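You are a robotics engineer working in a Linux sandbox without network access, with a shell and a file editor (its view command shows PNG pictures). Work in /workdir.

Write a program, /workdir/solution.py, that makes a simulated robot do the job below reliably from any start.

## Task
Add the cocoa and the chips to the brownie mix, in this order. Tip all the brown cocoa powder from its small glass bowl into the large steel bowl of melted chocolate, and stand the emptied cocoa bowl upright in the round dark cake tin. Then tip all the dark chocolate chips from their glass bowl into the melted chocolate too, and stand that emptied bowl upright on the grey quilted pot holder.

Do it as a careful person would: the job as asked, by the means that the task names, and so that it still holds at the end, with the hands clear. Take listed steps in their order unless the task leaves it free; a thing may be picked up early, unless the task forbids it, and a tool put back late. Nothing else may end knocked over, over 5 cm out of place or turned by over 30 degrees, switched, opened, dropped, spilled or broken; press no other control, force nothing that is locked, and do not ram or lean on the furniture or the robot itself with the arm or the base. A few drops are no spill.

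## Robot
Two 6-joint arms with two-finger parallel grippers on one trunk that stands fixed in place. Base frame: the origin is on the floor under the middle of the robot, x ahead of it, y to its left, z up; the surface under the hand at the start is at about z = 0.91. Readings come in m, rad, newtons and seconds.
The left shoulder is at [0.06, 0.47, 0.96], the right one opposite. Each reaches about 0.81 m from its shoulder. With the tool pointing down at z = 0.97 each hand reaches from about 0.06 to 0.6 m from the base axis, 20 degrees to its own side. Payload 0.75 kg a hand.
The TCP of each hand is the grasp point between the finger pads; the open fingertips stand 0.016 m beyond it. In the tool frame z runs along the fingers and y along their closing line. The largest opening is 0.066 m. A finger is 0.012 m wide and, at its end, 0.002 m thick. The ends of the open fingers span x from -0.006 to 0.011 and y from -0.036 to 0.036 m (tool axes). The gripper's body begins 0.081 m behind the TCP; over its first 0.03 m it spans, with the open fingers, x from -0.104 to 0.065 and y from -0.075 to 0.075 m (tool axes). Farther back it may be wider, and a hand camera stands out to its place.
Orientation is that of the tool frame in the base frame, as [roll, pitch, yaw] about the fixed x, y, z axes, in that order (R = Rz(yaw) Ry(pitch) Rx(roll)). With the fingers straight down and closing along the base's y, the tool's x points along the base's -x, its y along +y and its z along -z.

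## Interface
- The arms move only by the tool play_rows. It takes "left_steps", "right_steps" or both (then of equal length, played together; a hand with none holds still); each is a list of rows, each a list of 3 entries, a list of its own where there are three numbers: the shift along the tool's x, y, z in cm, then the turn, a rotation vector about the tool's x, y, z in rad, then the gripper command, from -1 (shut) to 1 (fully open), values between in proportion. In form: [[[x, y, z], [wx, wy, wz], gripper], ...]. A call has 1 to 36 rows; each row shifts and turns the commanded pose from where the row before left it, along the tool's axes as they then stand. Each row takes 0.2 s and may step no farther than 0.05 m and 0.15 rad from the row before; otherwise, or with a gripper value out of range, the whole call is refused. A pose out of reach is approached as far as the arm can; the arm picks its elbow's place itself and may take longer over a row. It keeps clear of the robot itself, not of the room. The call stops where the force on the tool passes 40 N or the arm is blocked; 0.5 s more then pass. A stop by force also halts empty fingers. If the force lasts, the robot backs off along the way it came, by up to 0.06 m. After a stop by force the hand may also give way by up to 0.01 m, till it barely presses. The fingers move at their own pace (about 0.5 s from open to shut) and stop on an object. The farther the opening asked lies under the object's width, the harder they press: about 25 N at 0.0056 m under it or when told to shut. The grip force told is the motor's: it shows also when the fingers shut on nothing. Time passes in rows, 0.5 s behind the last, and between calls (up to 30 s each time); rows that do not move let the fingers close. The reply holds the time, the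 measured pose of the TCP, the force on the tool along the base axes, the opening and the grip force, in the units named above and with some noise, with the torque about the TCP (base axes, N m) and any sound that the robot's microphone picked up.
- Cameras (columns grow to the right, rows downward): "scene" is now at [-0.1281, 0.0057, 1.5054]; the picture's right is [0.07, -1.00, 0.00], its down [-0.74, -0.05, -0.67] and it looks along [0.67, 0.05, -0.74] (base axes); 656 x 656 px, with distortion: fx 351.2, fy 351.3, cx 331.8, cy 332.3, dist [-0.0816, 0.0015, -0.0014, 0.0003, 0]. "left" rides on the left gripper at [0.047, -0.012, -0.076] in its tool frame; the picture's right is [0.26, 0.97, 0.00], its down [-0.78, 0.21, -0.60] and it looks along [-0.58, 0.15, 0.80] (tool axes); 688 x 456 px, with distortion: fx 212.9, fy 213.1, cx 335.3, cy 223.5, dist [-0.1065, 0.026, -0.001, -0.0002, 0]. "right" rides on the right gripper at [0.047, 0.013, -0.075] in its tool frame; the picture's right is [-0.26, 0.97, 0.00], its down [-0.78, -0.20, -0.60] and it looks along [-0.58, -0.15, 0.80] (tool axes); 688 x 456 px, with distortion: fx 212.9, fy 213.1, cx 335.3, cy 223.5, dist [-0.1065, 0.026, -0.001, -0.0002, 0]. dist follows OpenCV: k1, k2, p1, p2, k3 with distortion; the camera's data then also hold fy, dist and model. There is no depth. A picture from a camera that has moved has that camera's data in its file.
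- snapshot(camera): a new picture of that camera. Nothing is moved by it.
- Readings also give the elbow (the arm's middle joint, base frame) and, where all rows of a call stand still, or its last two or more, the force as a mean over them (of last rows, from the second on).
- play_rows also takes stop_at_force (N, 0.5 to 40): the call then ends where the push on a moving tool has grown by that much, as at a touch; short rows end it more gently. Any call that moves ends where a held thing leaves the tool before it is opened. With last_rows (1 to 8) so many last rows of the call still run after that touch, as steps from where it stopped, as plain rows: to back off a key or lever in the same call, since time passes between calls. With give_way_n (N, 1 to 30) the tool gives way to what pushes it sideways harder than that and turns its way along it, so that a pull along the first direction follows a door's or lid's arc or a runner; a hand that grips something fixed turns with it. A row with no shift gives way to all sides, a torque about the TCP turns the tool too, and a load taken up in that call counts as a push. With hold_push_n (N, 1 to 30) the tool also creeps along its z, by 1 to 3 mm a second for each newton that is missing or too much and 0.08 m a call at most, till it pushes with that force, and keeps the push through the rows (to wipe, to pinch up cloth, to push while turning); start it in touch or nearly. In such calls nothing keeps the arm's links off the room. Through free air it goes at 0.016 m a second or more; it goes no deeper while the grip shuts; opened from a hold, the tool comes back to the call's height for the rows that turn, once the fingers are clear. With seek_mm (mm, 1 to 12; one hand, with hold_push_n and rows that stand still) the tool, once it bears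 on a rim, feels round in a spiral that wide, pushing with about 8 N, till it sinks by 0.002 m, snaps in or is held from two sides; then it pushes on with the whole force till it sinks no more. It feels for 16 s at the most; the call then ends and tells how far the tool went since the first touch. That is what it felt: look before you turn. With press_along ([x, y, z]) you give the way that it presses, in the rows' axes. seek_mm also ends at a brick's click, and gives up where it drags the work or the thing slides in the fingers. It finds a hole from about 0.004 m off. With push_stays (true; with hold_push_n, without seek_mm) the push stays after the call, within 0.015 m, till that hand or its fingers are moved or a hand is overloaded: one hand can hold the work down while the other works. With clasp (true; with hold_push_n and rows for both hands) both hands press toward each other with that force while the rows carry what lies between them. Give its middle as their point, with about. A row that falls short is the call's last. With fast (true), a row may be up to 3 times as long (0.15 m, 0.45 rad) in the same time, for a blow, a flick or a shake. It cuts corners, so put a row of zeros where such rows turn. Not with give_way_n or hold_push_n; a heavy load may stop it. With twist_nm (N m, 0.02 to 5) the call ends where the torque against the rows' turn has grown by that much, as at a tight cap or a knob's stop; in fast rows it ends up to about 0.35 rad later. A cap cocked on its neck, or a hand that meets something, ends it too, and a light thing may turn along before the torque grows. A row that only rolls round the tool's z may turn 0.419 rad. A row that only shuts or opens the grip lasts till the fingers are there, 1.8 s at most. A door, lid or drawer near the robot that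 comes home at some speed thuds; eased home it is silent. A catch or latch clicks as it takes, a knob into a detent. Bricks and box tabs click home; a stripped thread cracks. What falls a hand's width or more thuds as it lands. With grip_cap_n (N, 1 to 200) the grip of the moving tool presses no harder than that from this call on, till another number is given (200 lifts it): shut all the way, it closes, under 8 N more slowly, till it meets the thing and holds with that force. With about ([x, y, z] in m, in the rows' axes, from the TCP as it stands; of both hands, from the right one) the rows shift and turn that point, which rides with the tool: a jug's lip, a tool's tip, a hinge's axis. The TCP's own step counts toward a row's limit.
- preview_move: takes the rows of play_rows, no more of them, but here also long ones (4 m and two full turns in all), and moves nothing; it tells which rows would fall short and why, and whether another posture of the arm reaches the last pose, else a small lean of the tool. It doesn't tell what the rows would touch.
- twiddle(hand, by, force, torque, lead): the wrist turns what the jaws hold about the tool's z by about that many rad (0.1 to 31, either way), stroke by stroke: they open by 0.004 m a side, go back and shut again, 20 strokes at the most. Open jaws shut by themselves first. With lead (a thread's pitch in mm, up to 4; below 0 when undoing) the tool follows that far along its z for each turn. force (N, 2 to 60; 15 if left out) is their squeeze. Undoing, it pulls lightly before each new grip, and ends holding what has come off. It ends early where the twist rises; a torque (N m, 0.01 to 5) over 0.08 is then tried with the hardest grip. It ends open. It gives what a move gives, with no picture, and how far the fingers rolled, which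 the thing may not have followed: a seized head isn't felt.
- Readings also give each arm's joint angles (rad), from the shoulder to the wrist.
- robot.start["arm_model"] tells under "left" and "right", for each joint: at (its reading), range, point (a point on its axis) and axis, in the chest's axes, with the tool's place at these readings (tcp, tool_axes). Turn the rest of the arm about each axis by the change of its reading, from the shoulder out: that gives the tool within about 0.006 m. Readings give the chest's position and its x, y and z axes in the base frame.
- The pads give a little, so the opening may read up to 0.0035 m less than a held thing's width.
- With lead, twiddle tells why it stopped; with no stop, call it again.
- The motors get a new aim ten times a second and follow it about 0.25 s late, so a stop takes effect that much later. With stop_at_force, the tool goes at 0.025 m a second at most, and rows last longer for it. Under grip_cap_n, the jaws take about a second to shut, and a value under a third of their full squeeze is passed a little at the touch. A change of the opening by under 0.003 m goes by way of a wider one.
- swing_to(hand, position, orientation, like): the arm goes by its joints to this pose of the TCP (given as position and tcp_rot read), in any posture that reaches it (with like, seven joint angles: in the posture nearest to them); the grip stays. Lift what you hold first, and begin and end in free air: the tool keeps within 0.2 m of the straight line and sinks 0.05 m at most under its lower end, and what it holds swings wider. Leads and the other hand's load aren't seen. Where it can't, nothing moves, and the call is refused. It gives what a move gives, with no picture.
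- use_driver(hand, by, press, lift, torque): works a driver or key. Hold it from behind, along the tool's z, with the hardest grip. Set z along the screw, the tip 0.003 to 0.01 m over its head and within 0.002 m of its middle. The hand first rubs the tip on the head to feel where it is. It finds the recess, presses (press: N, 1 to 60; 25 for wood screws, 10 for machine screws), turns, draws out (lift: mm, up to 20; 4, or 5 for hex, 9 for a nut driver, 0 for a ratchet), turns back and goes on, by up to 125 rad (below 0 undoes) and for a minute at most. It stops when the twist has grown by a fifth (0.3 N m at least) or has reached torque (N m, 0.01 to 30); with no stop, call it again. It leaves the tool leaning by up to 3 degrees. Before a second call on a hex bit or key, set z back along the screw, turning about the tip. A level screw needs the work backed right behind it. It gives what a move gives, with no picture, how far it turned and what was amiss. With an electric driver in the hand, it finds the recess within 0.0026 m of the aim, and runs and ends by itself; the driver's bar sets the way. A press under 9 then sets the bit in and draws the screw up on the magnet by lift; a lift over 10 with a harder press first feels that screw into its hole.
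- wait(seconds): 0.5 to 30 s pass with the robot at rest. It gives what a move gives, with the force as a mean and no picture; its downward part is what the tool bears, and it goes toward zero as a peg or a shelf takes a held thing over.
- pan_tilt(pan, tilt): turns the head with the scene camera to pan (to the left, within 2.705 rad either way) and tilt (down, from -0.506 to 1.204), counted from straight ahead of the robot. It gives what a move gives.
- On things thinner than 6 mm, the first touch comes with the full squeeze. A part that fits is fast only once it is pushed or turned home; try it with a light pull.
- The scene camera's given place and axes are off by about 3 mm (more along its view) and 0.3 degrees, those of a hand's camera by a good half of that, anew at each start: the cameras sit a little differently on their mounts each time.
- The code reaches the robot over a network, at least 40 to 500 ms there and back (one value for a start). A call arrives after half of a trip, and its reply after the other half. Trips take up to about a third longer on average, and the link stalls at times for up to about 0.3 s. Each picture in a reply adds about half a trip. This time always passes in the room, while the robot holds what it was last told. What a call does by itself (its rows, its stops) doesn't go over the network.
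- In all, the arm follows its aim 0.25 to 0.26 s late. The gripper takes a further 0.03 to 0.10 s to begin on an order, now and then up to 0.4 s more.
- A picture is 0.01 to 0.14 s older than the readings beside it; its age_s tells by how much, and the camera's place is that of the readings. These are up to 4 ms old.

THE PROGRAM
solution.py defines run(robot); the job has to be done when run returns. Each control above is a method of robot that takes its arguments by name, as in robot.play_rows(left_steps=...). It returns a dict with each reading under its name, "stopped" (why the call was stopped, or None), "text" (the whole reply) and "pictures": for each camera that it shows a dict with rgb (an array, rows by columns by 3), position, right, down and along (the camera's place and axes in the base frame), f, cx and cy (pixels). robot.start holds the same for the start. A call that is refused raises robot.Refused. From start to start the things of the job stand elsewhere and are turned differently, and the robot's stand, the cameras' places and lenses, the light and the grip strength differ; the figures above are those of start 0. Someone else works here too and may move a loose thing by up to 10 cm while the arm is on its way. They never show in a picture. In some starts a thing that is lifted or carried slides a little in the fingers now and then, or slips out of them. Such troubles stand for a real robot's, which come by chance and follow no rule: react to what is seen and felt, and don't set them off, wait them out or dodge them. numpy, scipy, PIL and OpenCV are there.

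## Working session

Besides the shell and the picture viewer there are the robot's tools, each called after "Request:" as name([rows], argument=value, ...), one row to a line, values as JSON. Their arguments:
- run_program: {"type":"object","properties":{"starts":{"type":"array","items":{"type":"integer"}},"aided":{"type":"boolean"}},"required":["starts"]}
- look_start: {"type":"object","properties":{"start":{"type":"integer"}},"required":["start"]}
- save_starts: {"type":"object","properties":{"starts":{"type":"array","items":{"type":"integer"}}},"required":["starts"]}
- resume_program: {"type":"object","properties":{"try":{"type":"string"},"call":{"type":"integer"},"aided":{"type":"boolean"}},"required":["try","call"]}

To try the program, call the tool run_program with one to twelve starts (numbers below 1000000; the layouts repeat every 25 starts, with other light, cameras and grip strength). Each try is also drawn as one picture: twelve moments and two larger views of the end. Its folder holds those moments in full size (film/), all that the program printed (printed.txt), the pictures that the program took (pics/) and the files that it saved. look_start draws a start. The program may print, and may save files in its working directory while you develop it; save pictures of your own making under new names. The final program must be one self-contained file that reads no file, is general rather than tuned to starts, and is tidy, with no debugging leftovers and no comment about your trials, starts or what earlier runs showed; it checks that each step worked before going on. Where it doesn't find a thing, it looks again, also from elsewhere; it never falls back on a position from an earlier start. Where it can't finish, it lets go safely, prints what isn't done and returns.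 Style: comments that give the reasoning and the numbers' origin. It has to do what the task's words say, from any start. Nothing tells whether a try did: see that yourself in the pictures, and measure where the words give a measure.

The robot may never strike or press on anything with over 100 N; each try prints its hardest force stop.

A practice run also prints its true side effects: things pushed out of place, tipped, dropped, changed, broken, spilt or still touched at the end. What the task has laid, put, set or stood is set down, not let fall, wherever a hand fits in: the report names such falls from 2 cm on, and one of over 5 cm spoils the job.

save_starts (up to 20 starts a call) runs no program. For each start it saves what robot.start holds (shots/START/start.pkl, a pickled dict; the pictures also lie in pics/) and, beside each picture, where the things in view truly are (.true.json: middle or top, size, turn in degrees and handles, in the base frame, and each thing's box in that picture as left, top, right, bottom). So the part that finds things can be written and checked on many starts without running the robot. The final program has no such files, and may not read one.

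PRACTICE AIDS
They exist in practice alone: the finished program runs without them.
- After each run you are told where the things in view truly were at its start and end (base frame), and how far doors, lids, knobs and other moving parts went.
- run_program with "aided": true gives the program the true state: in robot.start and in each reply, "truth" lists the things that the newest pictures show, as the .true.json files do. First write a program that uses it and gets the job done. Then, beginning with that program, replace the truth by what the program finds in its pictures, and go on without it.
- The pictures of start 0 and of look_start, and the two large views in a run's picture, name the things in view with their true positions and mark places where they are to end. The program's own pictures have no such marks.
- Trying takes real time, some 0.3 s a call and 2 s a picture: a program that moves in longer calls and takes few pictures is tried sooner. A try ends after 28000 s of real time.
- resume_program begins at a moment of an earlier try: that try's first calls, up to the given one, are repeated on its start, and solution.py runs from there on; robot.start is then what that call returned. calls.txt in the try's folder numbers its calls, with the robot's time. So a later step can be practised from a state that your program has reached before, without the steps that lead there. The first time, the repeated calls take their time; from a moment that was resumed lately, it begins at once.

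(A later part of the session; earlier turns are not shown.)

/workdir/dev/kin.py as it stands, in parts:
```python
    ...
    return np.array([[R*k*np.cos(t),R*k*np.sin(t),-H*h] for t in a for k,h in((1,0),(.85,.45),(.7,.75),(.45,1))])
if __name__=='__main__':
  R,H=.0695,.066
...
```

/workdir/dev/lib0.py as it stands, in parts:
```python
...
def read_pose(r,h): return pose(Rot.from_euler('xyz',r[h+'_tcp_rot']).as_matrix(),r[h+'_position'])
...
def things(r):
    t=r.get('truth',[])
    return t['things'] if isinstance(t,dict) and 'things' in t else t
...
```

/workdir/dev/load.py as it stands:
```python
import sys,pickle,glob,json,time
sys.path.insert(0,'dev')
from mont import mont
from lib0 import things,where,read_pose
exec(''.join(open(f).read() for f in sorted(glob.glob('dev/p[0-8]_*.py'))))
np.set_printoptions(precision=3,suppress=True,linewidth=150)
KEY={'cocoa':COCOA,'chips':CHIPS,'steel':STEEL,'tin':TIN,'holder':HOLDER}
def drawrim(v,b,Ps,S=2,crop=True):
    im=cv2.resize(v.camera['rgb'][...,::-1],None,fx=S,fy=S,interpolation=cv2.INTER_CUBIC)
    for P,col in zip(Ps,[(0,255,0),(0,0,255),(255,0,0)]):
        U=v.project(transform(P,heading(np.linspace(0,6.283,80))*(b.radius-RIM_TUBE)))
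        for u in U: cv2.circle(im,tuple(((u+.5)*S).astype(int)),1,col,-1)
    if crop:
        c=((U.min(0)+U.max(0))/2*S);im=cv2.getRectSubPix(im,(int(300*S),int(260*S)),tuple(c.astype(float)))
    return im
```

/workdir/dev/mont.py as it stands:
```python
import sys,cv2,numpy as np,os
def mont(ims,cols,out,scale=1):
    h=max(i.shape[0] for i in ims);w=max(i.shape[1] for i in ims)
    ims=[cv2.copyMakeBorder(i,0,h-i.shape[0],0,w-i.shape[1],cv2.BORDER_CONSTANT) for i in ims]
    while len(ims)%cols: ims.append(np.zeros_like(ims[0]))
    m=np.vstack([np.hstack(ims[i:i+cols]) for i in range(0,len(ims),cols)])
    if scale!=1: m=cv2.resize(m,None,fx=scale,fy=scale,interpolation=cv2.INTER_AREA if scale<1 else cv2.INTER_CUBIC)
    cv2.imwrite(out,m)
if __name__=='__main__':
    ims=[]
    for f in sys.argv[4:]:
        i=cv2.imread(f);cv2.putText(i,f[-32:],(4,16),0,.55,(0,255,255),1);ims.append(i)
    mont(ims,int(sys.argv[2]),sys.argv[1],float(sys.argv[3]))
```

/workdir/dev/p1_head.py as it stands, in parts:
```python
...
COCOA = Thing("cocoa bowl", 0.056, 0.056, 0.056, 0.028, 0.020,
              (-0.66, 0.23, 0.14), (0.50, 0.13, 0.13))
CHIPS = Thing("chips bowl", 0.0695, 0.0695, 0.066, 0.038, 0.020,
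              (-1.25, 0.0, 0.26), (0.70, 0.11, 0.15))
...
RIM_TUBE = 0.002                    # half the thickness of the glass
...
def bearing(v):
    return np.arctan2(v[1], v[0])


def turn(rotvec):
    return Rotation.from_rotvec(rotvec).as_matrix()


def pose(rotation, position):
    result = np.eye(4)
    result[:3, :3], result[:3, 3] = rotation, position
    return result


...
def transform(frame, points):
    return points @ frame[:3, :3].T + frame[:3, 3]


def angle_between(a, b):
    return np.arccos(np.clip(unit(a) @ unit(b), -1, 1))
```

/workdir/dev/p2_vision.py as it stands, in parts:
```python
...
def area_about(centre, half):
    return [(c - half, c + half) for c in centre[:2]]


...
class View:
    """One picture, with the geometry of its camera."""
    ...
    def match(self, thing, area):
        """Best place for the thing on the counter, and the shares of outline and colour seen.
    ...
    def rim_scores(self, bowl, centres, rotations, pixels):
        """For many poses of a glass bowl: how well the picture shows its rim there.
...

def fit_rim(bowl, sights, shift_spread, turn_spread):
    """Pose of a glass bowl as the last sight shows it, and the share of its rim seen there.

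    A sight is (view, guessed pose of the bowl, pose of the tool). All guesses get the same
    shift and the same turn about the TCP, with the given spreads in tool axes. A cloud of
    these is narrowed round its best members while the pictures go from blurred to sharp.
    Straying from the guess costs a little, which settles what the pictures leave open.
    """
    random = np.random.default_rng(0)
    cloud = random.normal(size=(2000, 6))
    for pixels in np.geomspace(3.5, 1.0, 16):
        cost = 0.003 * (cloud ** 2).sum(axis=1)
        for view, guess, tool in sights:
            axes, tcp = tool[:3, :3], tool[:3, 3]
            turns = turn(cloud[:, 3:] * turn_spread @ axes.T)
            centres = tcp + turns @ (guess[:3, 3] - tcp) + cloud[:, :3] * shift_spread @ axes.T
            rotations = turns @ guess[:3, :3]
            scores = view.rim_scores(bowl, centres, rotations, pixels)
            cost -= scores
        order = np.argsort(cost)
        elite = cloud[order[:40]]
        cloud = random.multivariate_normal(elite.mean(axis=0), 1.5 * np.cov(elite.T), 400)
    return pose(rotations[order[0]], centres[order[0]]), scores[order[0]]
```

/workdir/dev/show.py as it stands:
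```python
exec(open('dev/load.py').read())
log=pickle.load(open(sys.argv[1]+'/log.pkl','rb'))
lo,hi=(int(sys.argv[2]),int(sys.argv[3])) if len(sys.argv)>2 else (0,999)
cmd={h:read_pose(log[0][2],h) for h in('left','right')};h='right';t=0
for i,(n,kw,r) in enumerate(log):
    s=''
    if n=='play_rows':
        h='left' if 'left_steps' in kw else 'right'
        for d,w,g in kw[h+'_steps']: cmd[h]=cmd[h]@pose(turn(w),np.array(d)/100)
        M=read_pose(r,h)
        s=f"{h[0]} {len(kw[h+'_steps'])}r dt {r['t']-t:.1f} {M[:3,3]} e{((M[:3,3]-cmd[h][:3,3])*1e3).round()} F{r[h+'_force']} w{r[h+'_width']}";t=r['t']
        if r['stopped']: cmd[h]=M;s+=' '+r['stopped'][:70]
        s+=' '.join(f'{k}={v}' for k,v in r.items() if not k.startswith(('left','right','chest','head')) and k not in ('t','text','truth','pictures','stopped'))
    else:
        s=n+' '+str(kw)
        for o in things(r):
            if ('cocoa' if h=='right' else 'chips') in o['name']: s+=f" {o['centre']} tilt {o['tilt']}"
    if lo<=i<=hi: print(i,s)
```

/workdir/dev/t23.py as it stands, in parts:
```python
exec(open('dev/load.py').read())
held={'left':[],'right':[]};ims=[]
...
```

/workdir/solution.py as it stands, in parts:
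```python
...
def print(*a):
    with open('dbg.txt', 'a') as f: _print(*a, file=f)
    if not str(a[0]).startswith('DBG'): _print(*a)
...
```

View /workdir/view/a.png

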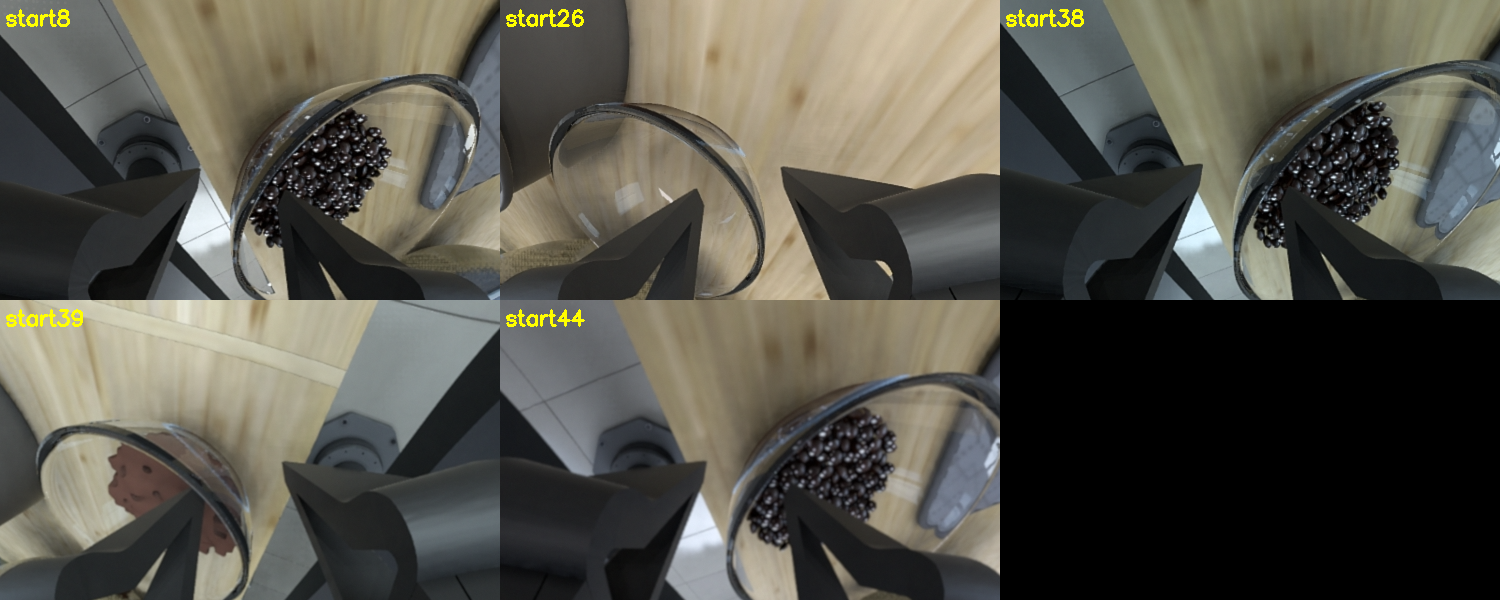

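```bash
cd /workdir; ls runs/019_start38/film runs/019_start44/film; sed -n 37,42p runs/019_start38/calls.txt; sed -n 37,42p runs/019_start44/calls.txt; python3 - <<'E'
import pickle,cv2,numpy as np
ims=[]
for s in (38,44):
    log=pickle.load(open(f'/workdir/runs/019_start{s}/log.pkl','rb'))
    ims.append(log[42][2]['pictures']['scene']['rgb'][...,::-1])
cv2.imwrite('/workdir/view/a.png',np.hstack(ims))
E
python3 dev/show.py runs/019_start39 46 60 | sed 's/real=[0-9]*//' | cut -c1-135; python3 dev/show.py runs/007_start8 33 39 | cut -c1-135
```

```text
runs/019_start38/film:
00_0s.png
01_7s.png
02_22s.png
03_34s.png
04_46s.png
05_61s.png
06_68s.png
07_84s.png
08_94s.png
09_104s.png
10_120s.png
11_125s.png

runs/019_start44/film:
00_0s.png
01_14s.png
02_29s.png
03_46s.png
04_57s.png
05_73s.png
06_85s.png
07_95s.png
08_106s.png
09_118s.png
10_125s.png
11_134s.png
37 59.5 s snapshot
38 61.0 s play_rows
39 63.0 s play_rows
40 64.5 s play_rows
41 68.0 s play_rows
42 68.1 s snapshot
37 62.8 s snapshot
38 64.9 s play_rows
39 67.7 s play_rows
40 69.5 s play_rows
41 73.2 s play_rows
42 73.3 s snapshot
46 snapshot {'camera': 'left'} [0.367, 0.212, 0.943] tilt 0
47 l 4r dt 2.0 [0.314 0.248 0.962] e[1. 1. 4.] F[1.6, -0.2, 6.9] w0.0403
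48 snapshot {'camera': 'left'} [0.367, 0.212, 0.943] tilt 0
49 l 3r dt 1.6 [0.314 0.248 0.961] e[0. 1. 3.] F[-0.9, 2.5, 4.2] w0.004
50 l 7r dt 2.0 [0.312 0.246 1.105] e[  1.  -0. -12.] F[-1.8, 3.9, -13.3] w0.0032
51 snapshot {'camera': 'left'} [0.372, 0.211, 1.06] tilt 3
52 l 13r dt 3.4 [ 0.35  -0.026  1.144] e[  1.   1. -12.] F[-10.5, 11.6, -7.3] w0.0032
53 snapshot {'camera': 'scene'} [0.395, -0.074, 1.083] tilt 46
54 l 5r dt 1.9 [ 0.375 -0.048  1.15 ] e[ -0.  -1. -14.] F[-17.1, 17.3, -11.5] w0.0032
55 l 5r dt 1.6 [ 0.408 -0.053  1.164] e[  1.  -2. -13.] F[6.4, -5.2, 2.7] w0.0032
56 l 5r dt 1.5 [ 0.443 -0.043  1.178] e[  0.  -2. -14.] F[-14.4, 10.0, -6.7] w0.0032
57 l 5r dt 1.7 [ 0.478 -0.027  1.183] e[ 2. -4. -9.] F[3.6, -3.5, 2.9] w0.0032
58 l 5r dt 1.5 [0.49  0.002 1.179] e[-1. -4. -6.] F[4.0, -2.9, 3.8] w0.0032
59 snapshot {'camera': 'left'} [0.453, -0.074, 1.126] tilt 116
60 l 9r dt 2.5 [0.504 0.036 1.214] e[  4.  -3. -11.] F[-23.1, 13.6, -2.6] w0.0032
33 snapshot {'camera': 'left'} [0.342, 0.25, 0.943] tilt 0
34 l 3r dt 2.2 [0.289 0.291 0.964] e[-1.  2.  2.] F[0.0, -0.6, 2.8] w0.0029
35 l 7r dt 2.3 [0.291 0.292 1.081] e[ -1.  -2. -42.] F[2.3, -3.1, 7.8] w0.0 stopped in row 7 (left hand): the held thing left the tool;
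36 l 3r dt 1.6 [0.291 0.292 1.08 ] e[ 0.  0. -1.] F[3.7, -3.8, 7.0] w0.022
37 l 16r dt 4.1 [0.298 0.469 1.155] e[-3. -1. -2.] F[-9.9, -0.1, -13.1] w0.022
38 snapshot {'camera': 'scene'} [0.34, 0.255, 0.943] tilt 0
39 l 16r dt 5.5 [0.333 0.203 1.07 ] e[-3.  4. -5.] F[-8.5, 10.4, -6.8] w0.0398
```

View /workdir/view/a.png

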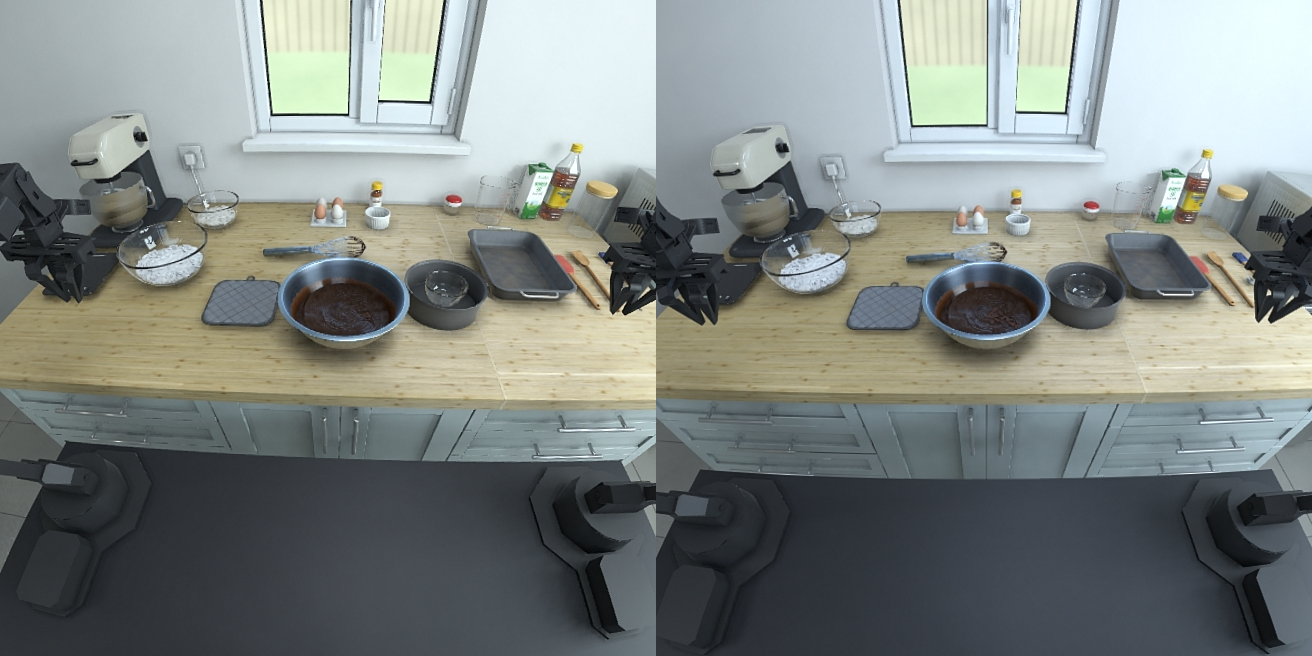

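```bash
cd /workdir; python3 - <<'E'
import pickle
log=pickle.load(open('runs/019_start38/log.pkl','rb'))
open('solution.py','w').write(f'''
def run(robot):
    r=robot.play_rows(**{log[39][1]!r})
    print(r['t'],r['left_width'],r.get('heard'))
    for i in range(6):
        r=robot.snapshot(camera='left' if i%2==0 else 'scene')
        t=r.get('truth',[]);t=t['things'] if isinstance(t,dict) else t
        print(r.get('t'),r.get('heard'),[(o.get('centre'),o.get('tilt')) for o in t if 'chips' in o['name']])
''')
E
```

```text
(no output)
```

Request:
resume_program(try="019_start38", call=38, aided=true)

```text
start 38: the program ran to its end; ended at 64 s after 7 calls; force stops 0; side effects: chips bowl tipped; spilled 31 ml or g; chips bowl is still touched; chips bowl was dropped, not set down; something was spilt; picture: runs/020_start38/film.png
truly, at the start (base frame, m): small glass bowl of cocoa middle [0.35, -0.278, 0.938], turned 51.0 degrees; large steel mixing bowl middle [0.49, 0.0, 0.963], turned -90.0 degrees; cake tin top [0.58, -0.26, 0.914], turned -90.0 degrees; glass bowl of chocolate chips middle [0.357, 0.301, 0.943], turned -48.0 degrees; pot holder middle [0.58, 0.27, 0.916], turned -90.0 degrees; cake tin middle [0.58, -0.26, 0.947], turned -90.0 degrees
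truly, at the end (base frame, m): small glass bowl of cocoa middle [0.6, -0.269, 0.942], turned 26.0 degrees; large steel mixing bowl middle [0.49, 0.0, 0.963], turned -90.0 degrees; cake tin top [0.58, -0.26, 0.914], turned -90.0 degrees; glass bowl of chocolate chips middle [0.231, 0.383, 0.871], turned -60.0 degrees; pot holder middle [0.58, 0.27, 0.916], turned -90.0 degrees; cake tin middle [0.58, -0.26, 0.947], turned -90.0 degrees
truly, parts that move: top right bench unit drawer slides from 0 (shut) to 475 (open) mm: 0 at the start, 0 to 0 on the way, 0 at the end; top left bench unit drawer slides from 0 (shut) to 475 (open) mm: 0 at the start, 0 to 0 on the way, 0 at the end
63.0 0.0 None
None None [([0.231, 0.385, 0.872], 52)]
None None [([0.231, 0.383, 0.871], 49)]
None None [([0.231, 0.383, 0.871], 49)]
None None [([0.231, 0.383, 0.871], 49)]
None None [([0.231, 0.383, 0.871], 49)]
None None [([0.231, 0.383, 0.871], 49)]
```

```bash
cd /workdir; python3 - <<'E'
import pickle,cv2,numpy as np
ims=[]
for s,I in ((18,(33,35)),(43,(33,39)),(39,(68,70))):
    log=pickle.load(open(f'/workdir/runs/019_start{s}/log.pkl','rb'))
    if s==39: print([(i,l[1].get('camera')) for i,l in enumerate(log) if l[0]=='snapshot' and i>58])
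    for i in I:
        while log[i][0]!='snapshot' or 'left' not in log[i][2]['pictures']: i+=1
        im=log[i][2]['pictures']['left']['rgb'][...,::-1].copy();cv2.putText(im,f'{s}:{i}',(5,25),0,.8,(0,255,255),2);ims.append(im)
cv2.imwrite('/workdir/view/a.png',np.vstack([np.hstack(ims[i:i+2])[:360] for i in range(0,6,2)]))
E
python3 dev/show.py runs/019_start39 60 70 | sed 's/real=[0-9]*//' | cut -c1-135;python3 dev/show.py runs/019_start18 32 35 | sed 's/real=[0-9]*//' | cut -c1-135
```

```text
[(59, 'left'), (65, 'scene'), (66, 'scene'), (68, 'left'), (70, 'left'), (73, 'scene'), (74, 'scene'), (76, 'left'), (78, 'left'), (81, 'scene'), (82, 'scene'), (84, 'left'), (86, 'left'), (88, 'left'), (93, 'scene'), (94, 'scene'), (96, 'left'), (98, 'left'), (100, 'left'), (103, 'left'), (105, 'left'), (115, 'left'), (118, 'left'), (120, 'scene')]
60 l 9r dt 2.5 [0.504 0.036 1.214] e[  4.  -3. -11.] F[-23.1, 13.6, -2.6] w0.0032
61 l 25r dt 5.6 [0.312 0.021 1.122] e[  5.  -7. -23.] F[11.3, -16.6, 4.1] w0.0032
62 l 9r dt 2.5 [0.49  0.216 1.109] e[-24. -32.  -8.] F[24.3, -13.6, 13.4] w0.0 stopped in row 9 (left hand): the held thing left the to
63 l 3r dt 1.3 [0.489 0.215 1.11 ] e[-1. -1.  1.] F[18.3, -10.4, 7.6] w0.0218
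64 l 15r dt 3.6 [0.298 0.471 1.161] e[-2.  1.  3.] F[10.9, -1.7, 8.6] w0.0218
65 snapshot {'camera': 'scene'} [0.473, 0.217, 0.95] tilt 18
66 snapshot {'camera': 'scene'} [0.473, 0.217, 0.95] tilt 18
67 l 15r dt 4.7 [0.472 0.163 1.089] e[-6.  2. 14.] F[-17.0, 13.7, -11.0] w0.0402
68 snapshot {'camera': 'left'} [0.473, 0.217, 0.95] tilt 18
69 l 7r dt 2.3 [0.402 0.242 1.02 ] e[-5. -3. 18.] F[1.1, -1.7, 7.1] w0.0402
70 snapshot {'camera': 'left'} [0.473, 0.217, 0.95] tilt 18
32 l 15r dt 6.2 [0.343 0.269 1.077] e[0. 4. 2.] F[-0.9, 1.9, 3.7] w0.0401
33 snapshot {'camera': 'left'} [0.337, 0.322, 0.943] tilt 0
34 l 8r dt 3.5 [0.286 0.379 1.007] e[1. 3. 4.] F[-0.4, 1.4, 6.8] w0.0401
35 snapshot {'camera': 'left'} [0.337, 0.322, 0.943] tilt 0
```

View /workdir/view/a.png

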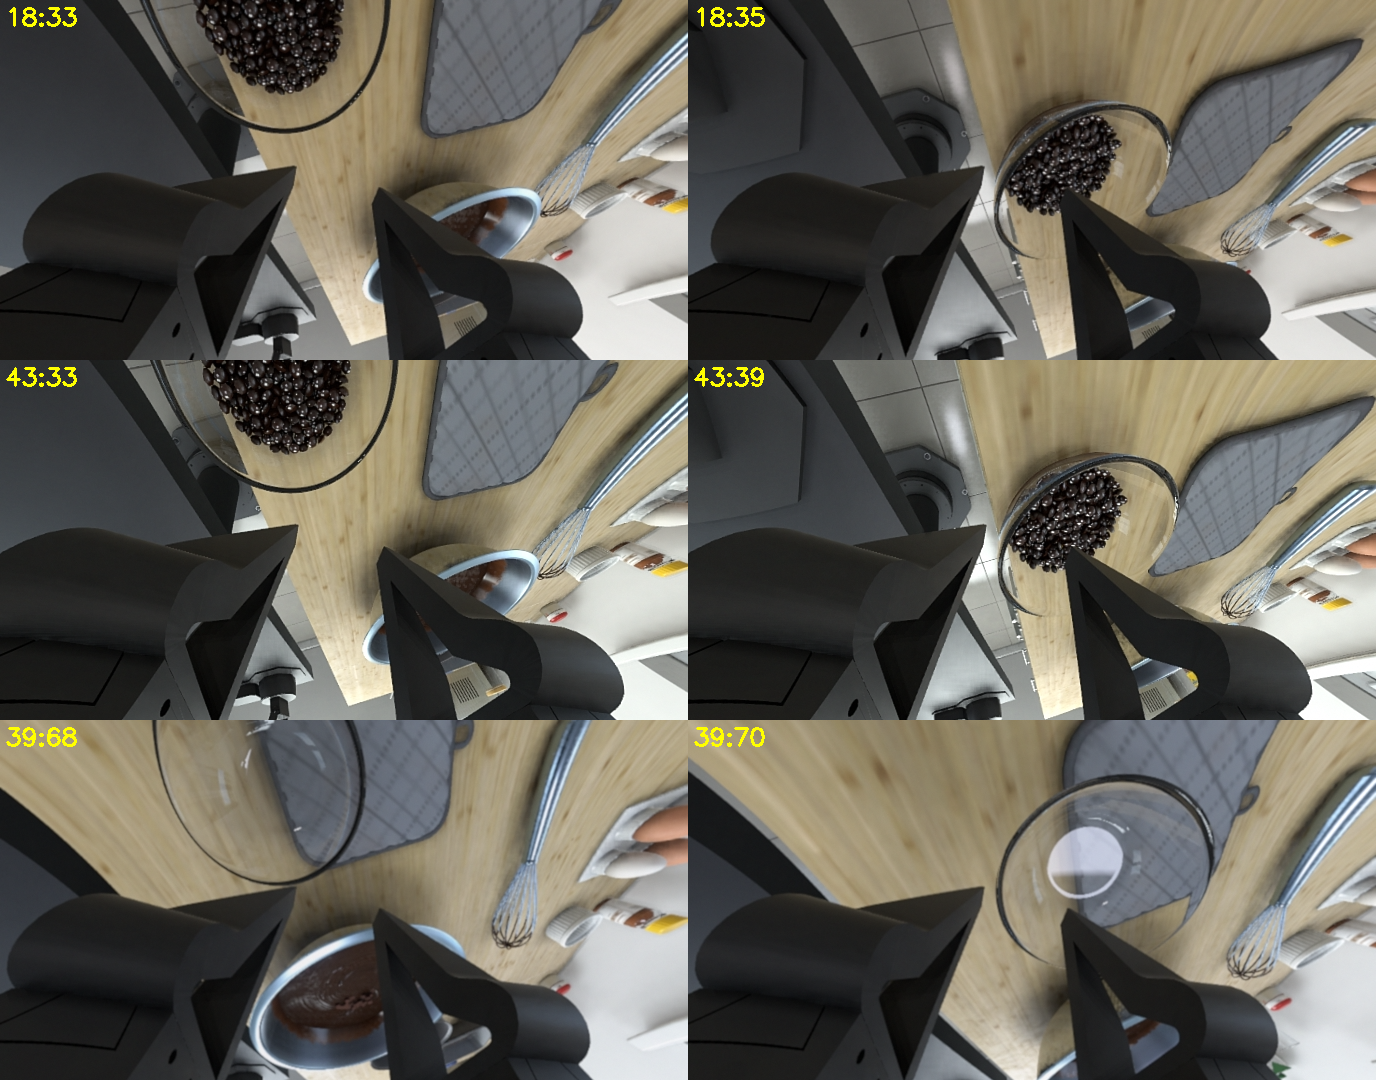

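```bash
cd /workdir; python3 - <<'E'
p='dev/p2_vision.py';s=open(p).read()
old=s[s.index("def fit_rim"):]
new='''def fit_rim(bowl, sights, shift_spread, turn_spread, lean_spread=0.0, N=(2000,40,400,16)):
    """Pose of a glass bowl as the last sight shows it, and the share of its rim seen there.

    A sight is (view, guessed pose of the bowl, pose of the tool). All guesses get the same
    shift and the same turn about the TCP, with the given spreads in tool axes, and the same
    lean of the bowl itself. A cloud of these is narrowed round its best members while the
    pictures go from blurred to sharp. Straying from the guess costs a little, which settles
    what the pictures leave open.
    """
    random = np.random.default_rng(0)
    cloud = random.normal(size=(N[0], 8))
    for pixels in np.geomspace(3.5, 1.0, N[3]):
        cost = 0.003 * (cloud ** 2).sum(axis=1)
        leans = turn(cloud[:, 6:] * lean_spread @ [X, Y])
        for view, guess, tool in sights:
            axes, tcp = tool[:3, :3], tool[:3, 3]
            turns = turn(cloud[:, 3:6] * turn_spread @ axes.T)
            centres = tcp + turns @ (guess[:3, 3] - tcp) + cloud[:, :3] * shift_spread @ axes.T
            rotations = turns @ leans @ guess[:3, :3]
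            scores = view.rim_scores(bowl, centres, rotations, pixels)
            cost -= scores
        order = np.argsort(cost)
        elite = cloud[order[:N[1]]]
        cloud = random.multivariate_normal(elite.mean(axis=0), 1.5 * np.cov(elite.T), N[2])
    return pose(rotations[order[0]], centres[order[0]]), scores[order[0]]


'''
open(p,'w').write(s.replace(old,new))
E
cat > dev/t24.py <<'E'
exec(open('dev/load.py').read())
def cases(pats):
    for d in sorted(sum((glob.glob(a+'*') for a in pats),[])):
        log=pickle.load(open(d+'/log.pkl','rb'))
        for i in range(2,len(log)-2):
            n,kw,r=log[i]
            if n!='snapshot' or kw['camera']=='scene' or log[i+2][1].get('camera')!=kw['camera']: continue
            h=kw['camera'];A,B=read_pose(log[i-1][2],h),read_pose(log[i+1][2],h)
            if not(log[i-1][2][h+'_width']>.035 and A[2,3]>1.045 and .98<B[2,3]<1.035): continue
            b=COCOA if h=='right' else CHIPS
            o=[o for o in things(r) if b.name[:5] in o['name']]
            if not o or o[0]['centre'][2]<.9: continue
            p=np.array(o[0]['centre']);va,vb=View(r['pictures'][h],1),View(log[i+2][2]['pictures'][h],1)
            seen=va.match(replace(b,tolerance=(np.inf,)*3),area_about(p,.15))[0]
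            g=pose(turn(bearing(-A[:3,2])*Z),seen+(b.height-RIM_TUBE)*Z)
            yield d[5:]+h[0]+str(i),b,[(va,g,A),(vb,g,B)],o[0]
if __name__=='__main__':
  ims=[]
  for name,b,S,o in cases(sys.argv[1:]):
    s=name+' t%d'%o['tilt'];P=[]
    for a in [(.007,.05),(.007,.07),(.007,.07,0,(4000,60,600,20)),(.007,.07,.15,(4000,60,600,20)),(.009,.07,.15,(10000,100,1500,24))]:
        t=time.process_time();rim,sc=fit_rim(b,S,*a);t=time.process_time()-t;P.append(rim)
        e=(transform(rim,b.radius*X)-transform(S[1][1],b.radius*X))*1e3
        s+=' | %.2f (%.0f %.0f %.0f) %.0f° %.1fs'%(sc,*e,np.degrees(angle_between(rim[:3,2],Z)),t)
    print(s);ims.append(drawrim(S[1][0],b,[P[-1],P[0],S[1][1]],S=1))
  while len(ims)%5: ims.append(ims[0]*0)
  cv2.imwrite('view/a.png',np.vstack([np.hstack(ims[i:i+5]) for i in range(0,len(ims),5)]))
E
python3 dev/t24.py runs/019_start18 runs/019_start43 runs/019_start39 runs/019_start44
```

```text
019_start18r3 t0 | 0.52 (6 -6 -3) 5° 0.4s | 0.52 (6 -6 -4) 5° 0.4s | 0.53 (6 -6 -3) 5° 0.7s | 0.54 (5 -2 -3) 6° 0.7s | 0.52 (5 -5 -2) 5° 2.0s
019_start18l33 t0 | 0.32 (-14 -6 -8) 9° 0.3s | 0.32 (-14 -6 -8) 9° 0.3s | 0.35 (-16 -8 -10) 12° 0.7s | 0.43 (-11 1 -13) 4° 0.7s | 0.43 (-11 0 -13) 4° 2.0s
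019_start18l40 t0 | 0.32 (-14 -6 -9) 10° 0.3s | 0.32 (-14 -6 -9) 10° 0.3s | 0.32 (-14 -7 -8) 10° 0.6s | 0.44 (-11 -0 -12) 4° 0.6s | 0.45 (-11 -0 -13) 4° 2.0s
019_start39r3 t0 | 0.53 (-12 -1 -7) 4° 0.3s | 0.50 (-12 -2 -5) 4° 0.3s | 0.47 (-12 -2 -5) 4° 0.7s | 0.55 (-11 -2 -8) 3° 0.6s | 0.55 (-12 -1 -8) 3° 1.9s
019_start39r14 t0 | 0.50 (-13 -1 -6) 3° 0.4s | 0.48 (-13 -1 -7) 3° 0.3s | 0.48 (-13 -2 -6) 3° 0.7s | 0.46 (-12 -1 -10) 4° 0.7s | 0.51 (-13 1 -9) 3° 2.0s
019_start39l44 t0 | 0.46 (-1 6 2) 4° 0.3s | 0.46 (-2 6 2) 4° 0.3s | 0.47 (-2 6 2) 4° 0.6s | 0.47 (-4 3 2) 3° 0.6s | 0.47 (-4 4 2) 3° 1.9s
019_start39l68 t18 | 0.38 (-17 3 6) 12° 0.3s | 0.29 (-10 -1 1) 9° 0.3s | 0.39 (-17 3 5) 13° 0.6s | 0.62 (-7 6 -8) 18° 0.6s | 0.55 (-7 4 -11) 19° 2.0s
019_start39l76 t18 | 0.39 (-16 3 5) 12° 0.3s | 0.39 (-16 3 5) 13° 0.3s | 0.38 (-16 2 5) 13° 0.7s | 0.62 (-6 6 -9) 18° 0.6s | 0.54 (-7 4 -12) 19° 2.0s
019_start39l84 t18 | 0.39 (-16 4 6) 12° 0.3s | 0.39 (-16 3 6) 12° 0.3s | 0.39 (-16 3 6) 12° 0.6s | 0.62 (-7 4 -8) 18° 0.7s | 0.55 (-7 4 -11) 19° 2.2s
019_start39l96 t18 | 0.32 (-11 6 2) 10° 0.3s | 0.42 (-13 -1 -4) 15° 0.3s | 0.31 (-11 6 1) 10° 0.7s | 0.54 (-6 8 -12) 19° 0.7s | 0.54 (-6 8 -11) 19° 2.0s
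019_start43r3 t0 | 0.54 (6 -5 -2) 5° 0.3s | 0.54 (6 -5 -2) 5° 0.3s | 0.55 (6 -5 -2) 5° 0.7s | 0.56 (5 -1 -3) 6° 0.7s | 0.53 (5 -3 -1) 5° 2.1s
019_start43l37 t0 | 0.29 (-13 -1 -1) 5° 0.3s | 0.35 (-15 -6 -7) 10° 0.3s | 0.35 (-14 -6 -5) 10° 0.7s | 0.44 (-10 2 -9) 5° 0.7s | 0.45 (-10 2 -9) 5° 2.0s
019_start44r3 t0 | 0.50 (-7 -2 -3) 1° 0.4s | 0.50 (-7 -2 -3) 2° 0.4s | 0.50 (-7 -2 -3) 1° 0.7s | 0.54 (-6 -2 -5) 1° 0.7s | 0.54 (-6 -2 -5) 1° 2.1s
019_start44l33 t0 | 0.39 (-2 2 -2) 4° 0.4s | 0.39 (-2 1 -2) 4° 0.4s | 0.33 (-6 -9 -9) 7° 0.8s | 0.44 (-4 0 -8) 2° 0.8s | 0.44 (-4 0 -8) 2° 2.4s
```

View /workdir/view/a.png

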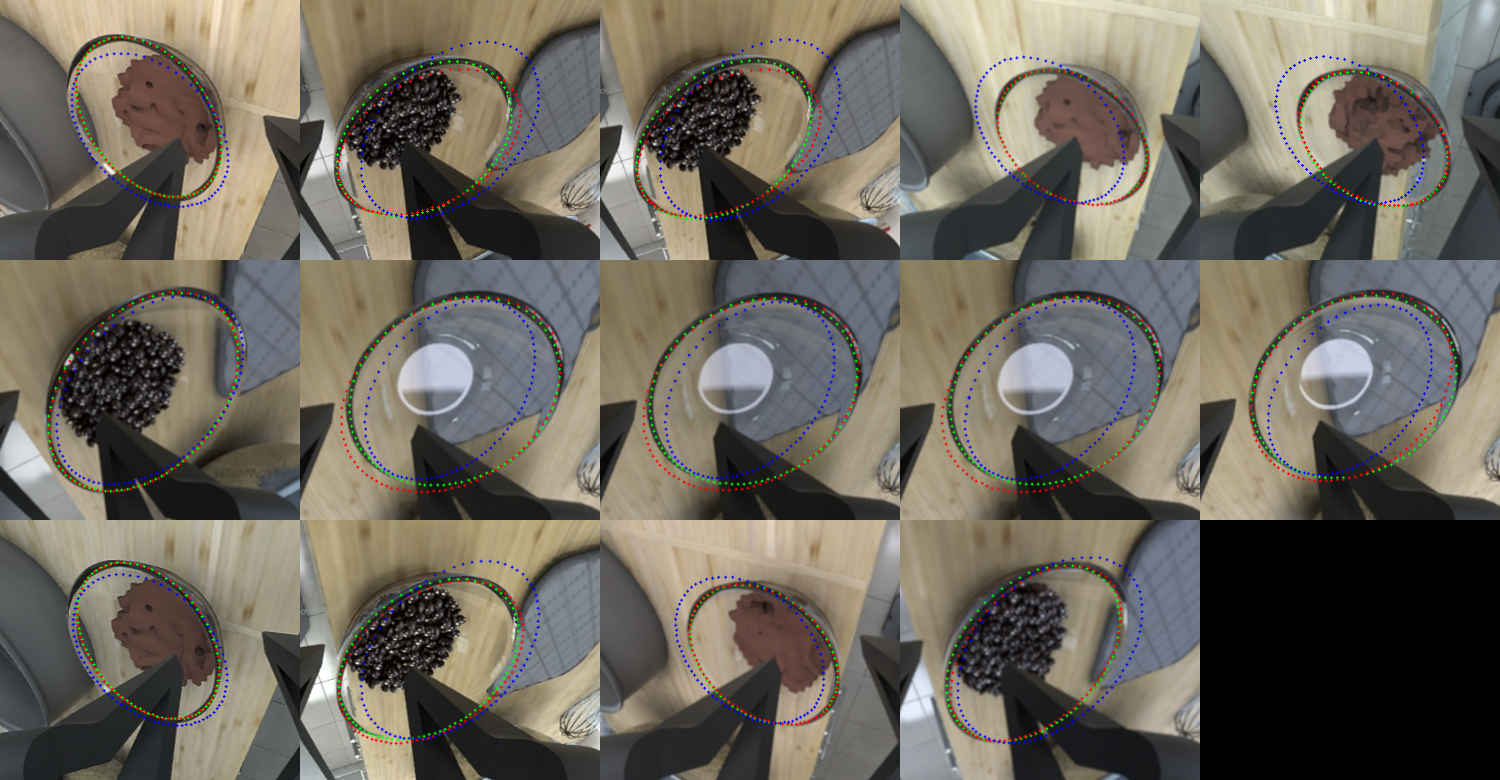

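```bash
cd /workdir; cat > dev/t25.py <<'E'
__name__='x'
exec(open('dev/t24.py').read())
A=[(.009,.07,.15,(10000,100,1500,24)),(.007,.05),(.008,.07,.12,(4000,60,600,20)),(.008,.07,.12,(6000,80,800,20))]
R=[]
for name,b,S,o in cases(sys.argv[1:]):
    F=[fit_rim(b,S,*a) for a in A]
    P=[transform(r,b.radius*X) for r,s in F]
    R.append([(s,np.linalg.norm(p-P[0])*1e3,np.degrees(angle_between(r[:3,2],F[0][0][:3,2]))) for (r,s),p in zip(F,P)])
    if R[-1][0][0]<.42 or R[-1][2][1]>5 or R[-1][3][1]>5: print(name,np.round(R[-1],2).tolist())
R=np.array(R);print(len(R))
for k in range(len(A)): print(A[k],'score',np.percentile(R[:,k,0],[0,10,50]),'mm',np.percentile(R[:,k,1],[50,90,100]),'deg',np.percentile(R[:,k,2],[50,90,100]))
E
python3 dev/t25.py runs/007 runs/018 runs/019
```

```text
007_start10l32 [[0.44, 0.0, 0.0], [0.5, 23.67, 17.2], [0.51, 23.86, 16.42], [0.53, 4.27, 4.43]]
007_start4r3 [[0.47, 0.0, 0.0], [0.46, 19.88, 18.45], [0.55, 16.11, 19.91], [0.55, 15.59, 20.01]]
007_start4l29 [[0.53, 0.0, 0.0], [0.49, 31.03, 17.6], [0.51, 28.3, 17.84], [0.51, 28.76, 17.73]]
018_start35l35 [[0.49, 0.0, 0.0], [0.5, 31.31, 18.95], [0.49, 31.23, 18.31], [0.49, 1.08, 1.91]]
019_start17r3 [[0.34, 0.0, 0.0], [0.46, 51.04, 36.78], [0.47, 49.76, 36.84], [0.51, 45.63, 33.22]]
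019_start57l33 [[0.33, 0.0, 0.0], [0.44, 11.76, 10.91], [0.51, 9.75, 9.28], [0.51, 9.65, 9.27]]
72
(0.009, 0.07, 0.15, (10000, 100, 1500, 24)) score [0.328 0.444 0.506] mm [0. 0. 0.] deg [0. 0. 0.]
(0.007, 0.05) score [0.289 0.389 0.463] mm [ 3.343 18.881 51.043] deg [ 1.857  7.385 36.78 ]
(0.008, 0.07, 0.12, (4000, 60, 600, 20)) score [0.419 0.447 0.509] mm [ 0.94   3.64  49.762] deg [ 0.454  2.812 36.843]
(0.008, 0.07, 0.12, (6000, 80, 800, 20)) score [0.429 0.449 0.513] mm [ 0.943  3.692 45.632] deg [ 0.411  2.513 33.218]
```

```bash
cd /workdir; cat > dev/t25.py <<'E'
__name__='x'
exec(open('dev/t24.py').read())
A=[(.007,.06,l,(n,60,600,20)) for l in (.03,.05,.08) for n in (4000,4001)]
import numpy.random as nr
g=nr.default_rng;k=[0]
def rng(s): k[0]+=1;return g(k[0])
nr.default_rng=rng
R=[]
for name,b,S,o in cases(sys.argv[1:]):
    F=[fit_rim(b,S,*a) for a in A]
    P=np.array([transform(r,b.radius*X) for r,s in F]);M=np.median(P,axis=0)
    R.append([(s,np.linalg.norm(p-M)*1e3,np.degrees(angle_between(r[:3,2],Z))) for (r,s),p in zip(F,P)])
    x=np.array(R[-1])
    if x[:,0].min()<.4 or x[:,1].max()>6 or x[:,2].max()>9: print(name,np.round(x,2).tolist())
R=np.array(R);print(len(R))
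for k in range(len(A)): print(A[k],'score',np.percentile(R[:,k,0],[0,10,50]),'mm',np.percentile(R[:,k,1],[50,90,100]),'deg',np.percentile(R[:,k,2],[50,90,100]))
E
python3 dev/t25.py runs/007 runs/018 runs/019
```

```text
007_start16l29 [[0.38, 3.9, 3.72], [0.4, 3.26, 6.04], [0.4, 3.11, 6.21], [0.43, 1.91, 3.45], [0.43, 1.78, 3.57], [0.43, 2.04, 2.92]]
007_start9r3 [[0.49, 3.58, 6.72], [0.49, 3.96, 4.91], [0.46, 1.14, 9.0], [0.51, 1.18, 9.52], [0.46, 1.22, 8.45], [0.52, 1.55, 10.39]]
018_start34l64 [[0.51, 1.11, 8.63], [0.51, 1.02, 8.7], [0.53, 0.33, 8.93], [0.53, 0.4, 9.13], [0.52, 2.39, 8.83], [0.51, 1.88, 8.95]]
019_start18l33 [[0.34, 6.53, 10.02], [0.33, 6.55, 9.95], [0.44, 0.1, 4.08], [0.44, 0.44, 4.24], [0.43, 0.35, 4.64], [0.43, 1.84, 4.28]]
019_start18l40 [[0.43, 2.95, 4.97], [0.43, 1.57, 3.03], [0.45, 0.27, 3.72], [0.36, 7.43, 12.7], [0.45, 0.29, 3.92], [0.44, 0.32, 3.73]]
019_start39l68 [[0.57, 0.63, 16.73], [0.52, 2.03, 15.92], [0.53, 1.81, 16.09], [0.6, 0.63, 17.43], [0.62, 2.94, 17.79], [0.63, 3.34, 17.81]]
019_start39l76 [[0.45, 3.02, 14.8], [0.57, 1.92, 16.58], [0.57, 0.78, 16.68], [0.59, 0.84, 16.83], [0.62, 1.76, 17.5], [0.62, 1.76, 17.62]]
019_start39l84 [[0.53, 3.55, 15.8], [0.51, 3.22, 15.34], [0.6, 0.31, 17.29], [0.61, 0.31, 17.16], [0.61, 1.65, 17.64], [0.62, 2.0, 17.55]]
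019_start39l96 [[0.59, 3.22, 17.32], [0.6, 2.87, 17.4], [0.6, 1.21, 17.83], [0.62, 1.21, 17.88], [0.62, 1.56, 18.05], [0.62, 1.58, 18.01]]
019_start44l33 [[0.4, 6.93, 4.68], [0.33, 7.95, 7.94], [0.44, 0.09, 1.94], [0.44, 0.08, 1.54], [0.44, 0.1, 1.4], [0.44, 0.45, 1.51]]
72
(0.007, 0.06, 0.03, (4000, 60, 600, 20)) score [0.335 0.443 0.505] mm [0.648 3.197 6.931] deg [ 3.042  5.979 17.323]
(0.007, 0.06, 0.03, (4001, 60, 600, 20)) score [0.328 0.441 0.5  ] mm [0.671 3.222 7.946] deg [ 3.146  6.069 17.4  ]
(0.007, 0.06, 0.05, (4000, 60, 600, 20)) score [0.397 0.448 0.508] mm [0.273 0.946 3.106] deg [ 3.322  6.249 17.834]
(0.007, 0.06, 0.05, (4001, 60, 600, 20)) score [0.358 0.445 0.51 ] mm [0.311 1.01  7.429] deg [ 3.427  7.713 17.877]
(0.007, 0.06, 0.08, (4000, 60, 600, 20)) score [0.426 0.446 0.509] mm [0.394 1.639 4.789] deg [ 3.432  6.934 18.046]
(0.007, 0.06, 0.08, (4001, 60, 600, 20)) score [0.429 0.446 0.511] mm [0.456 2.031 4.71 ] deg [ 3.323  6.961 18.012]
```

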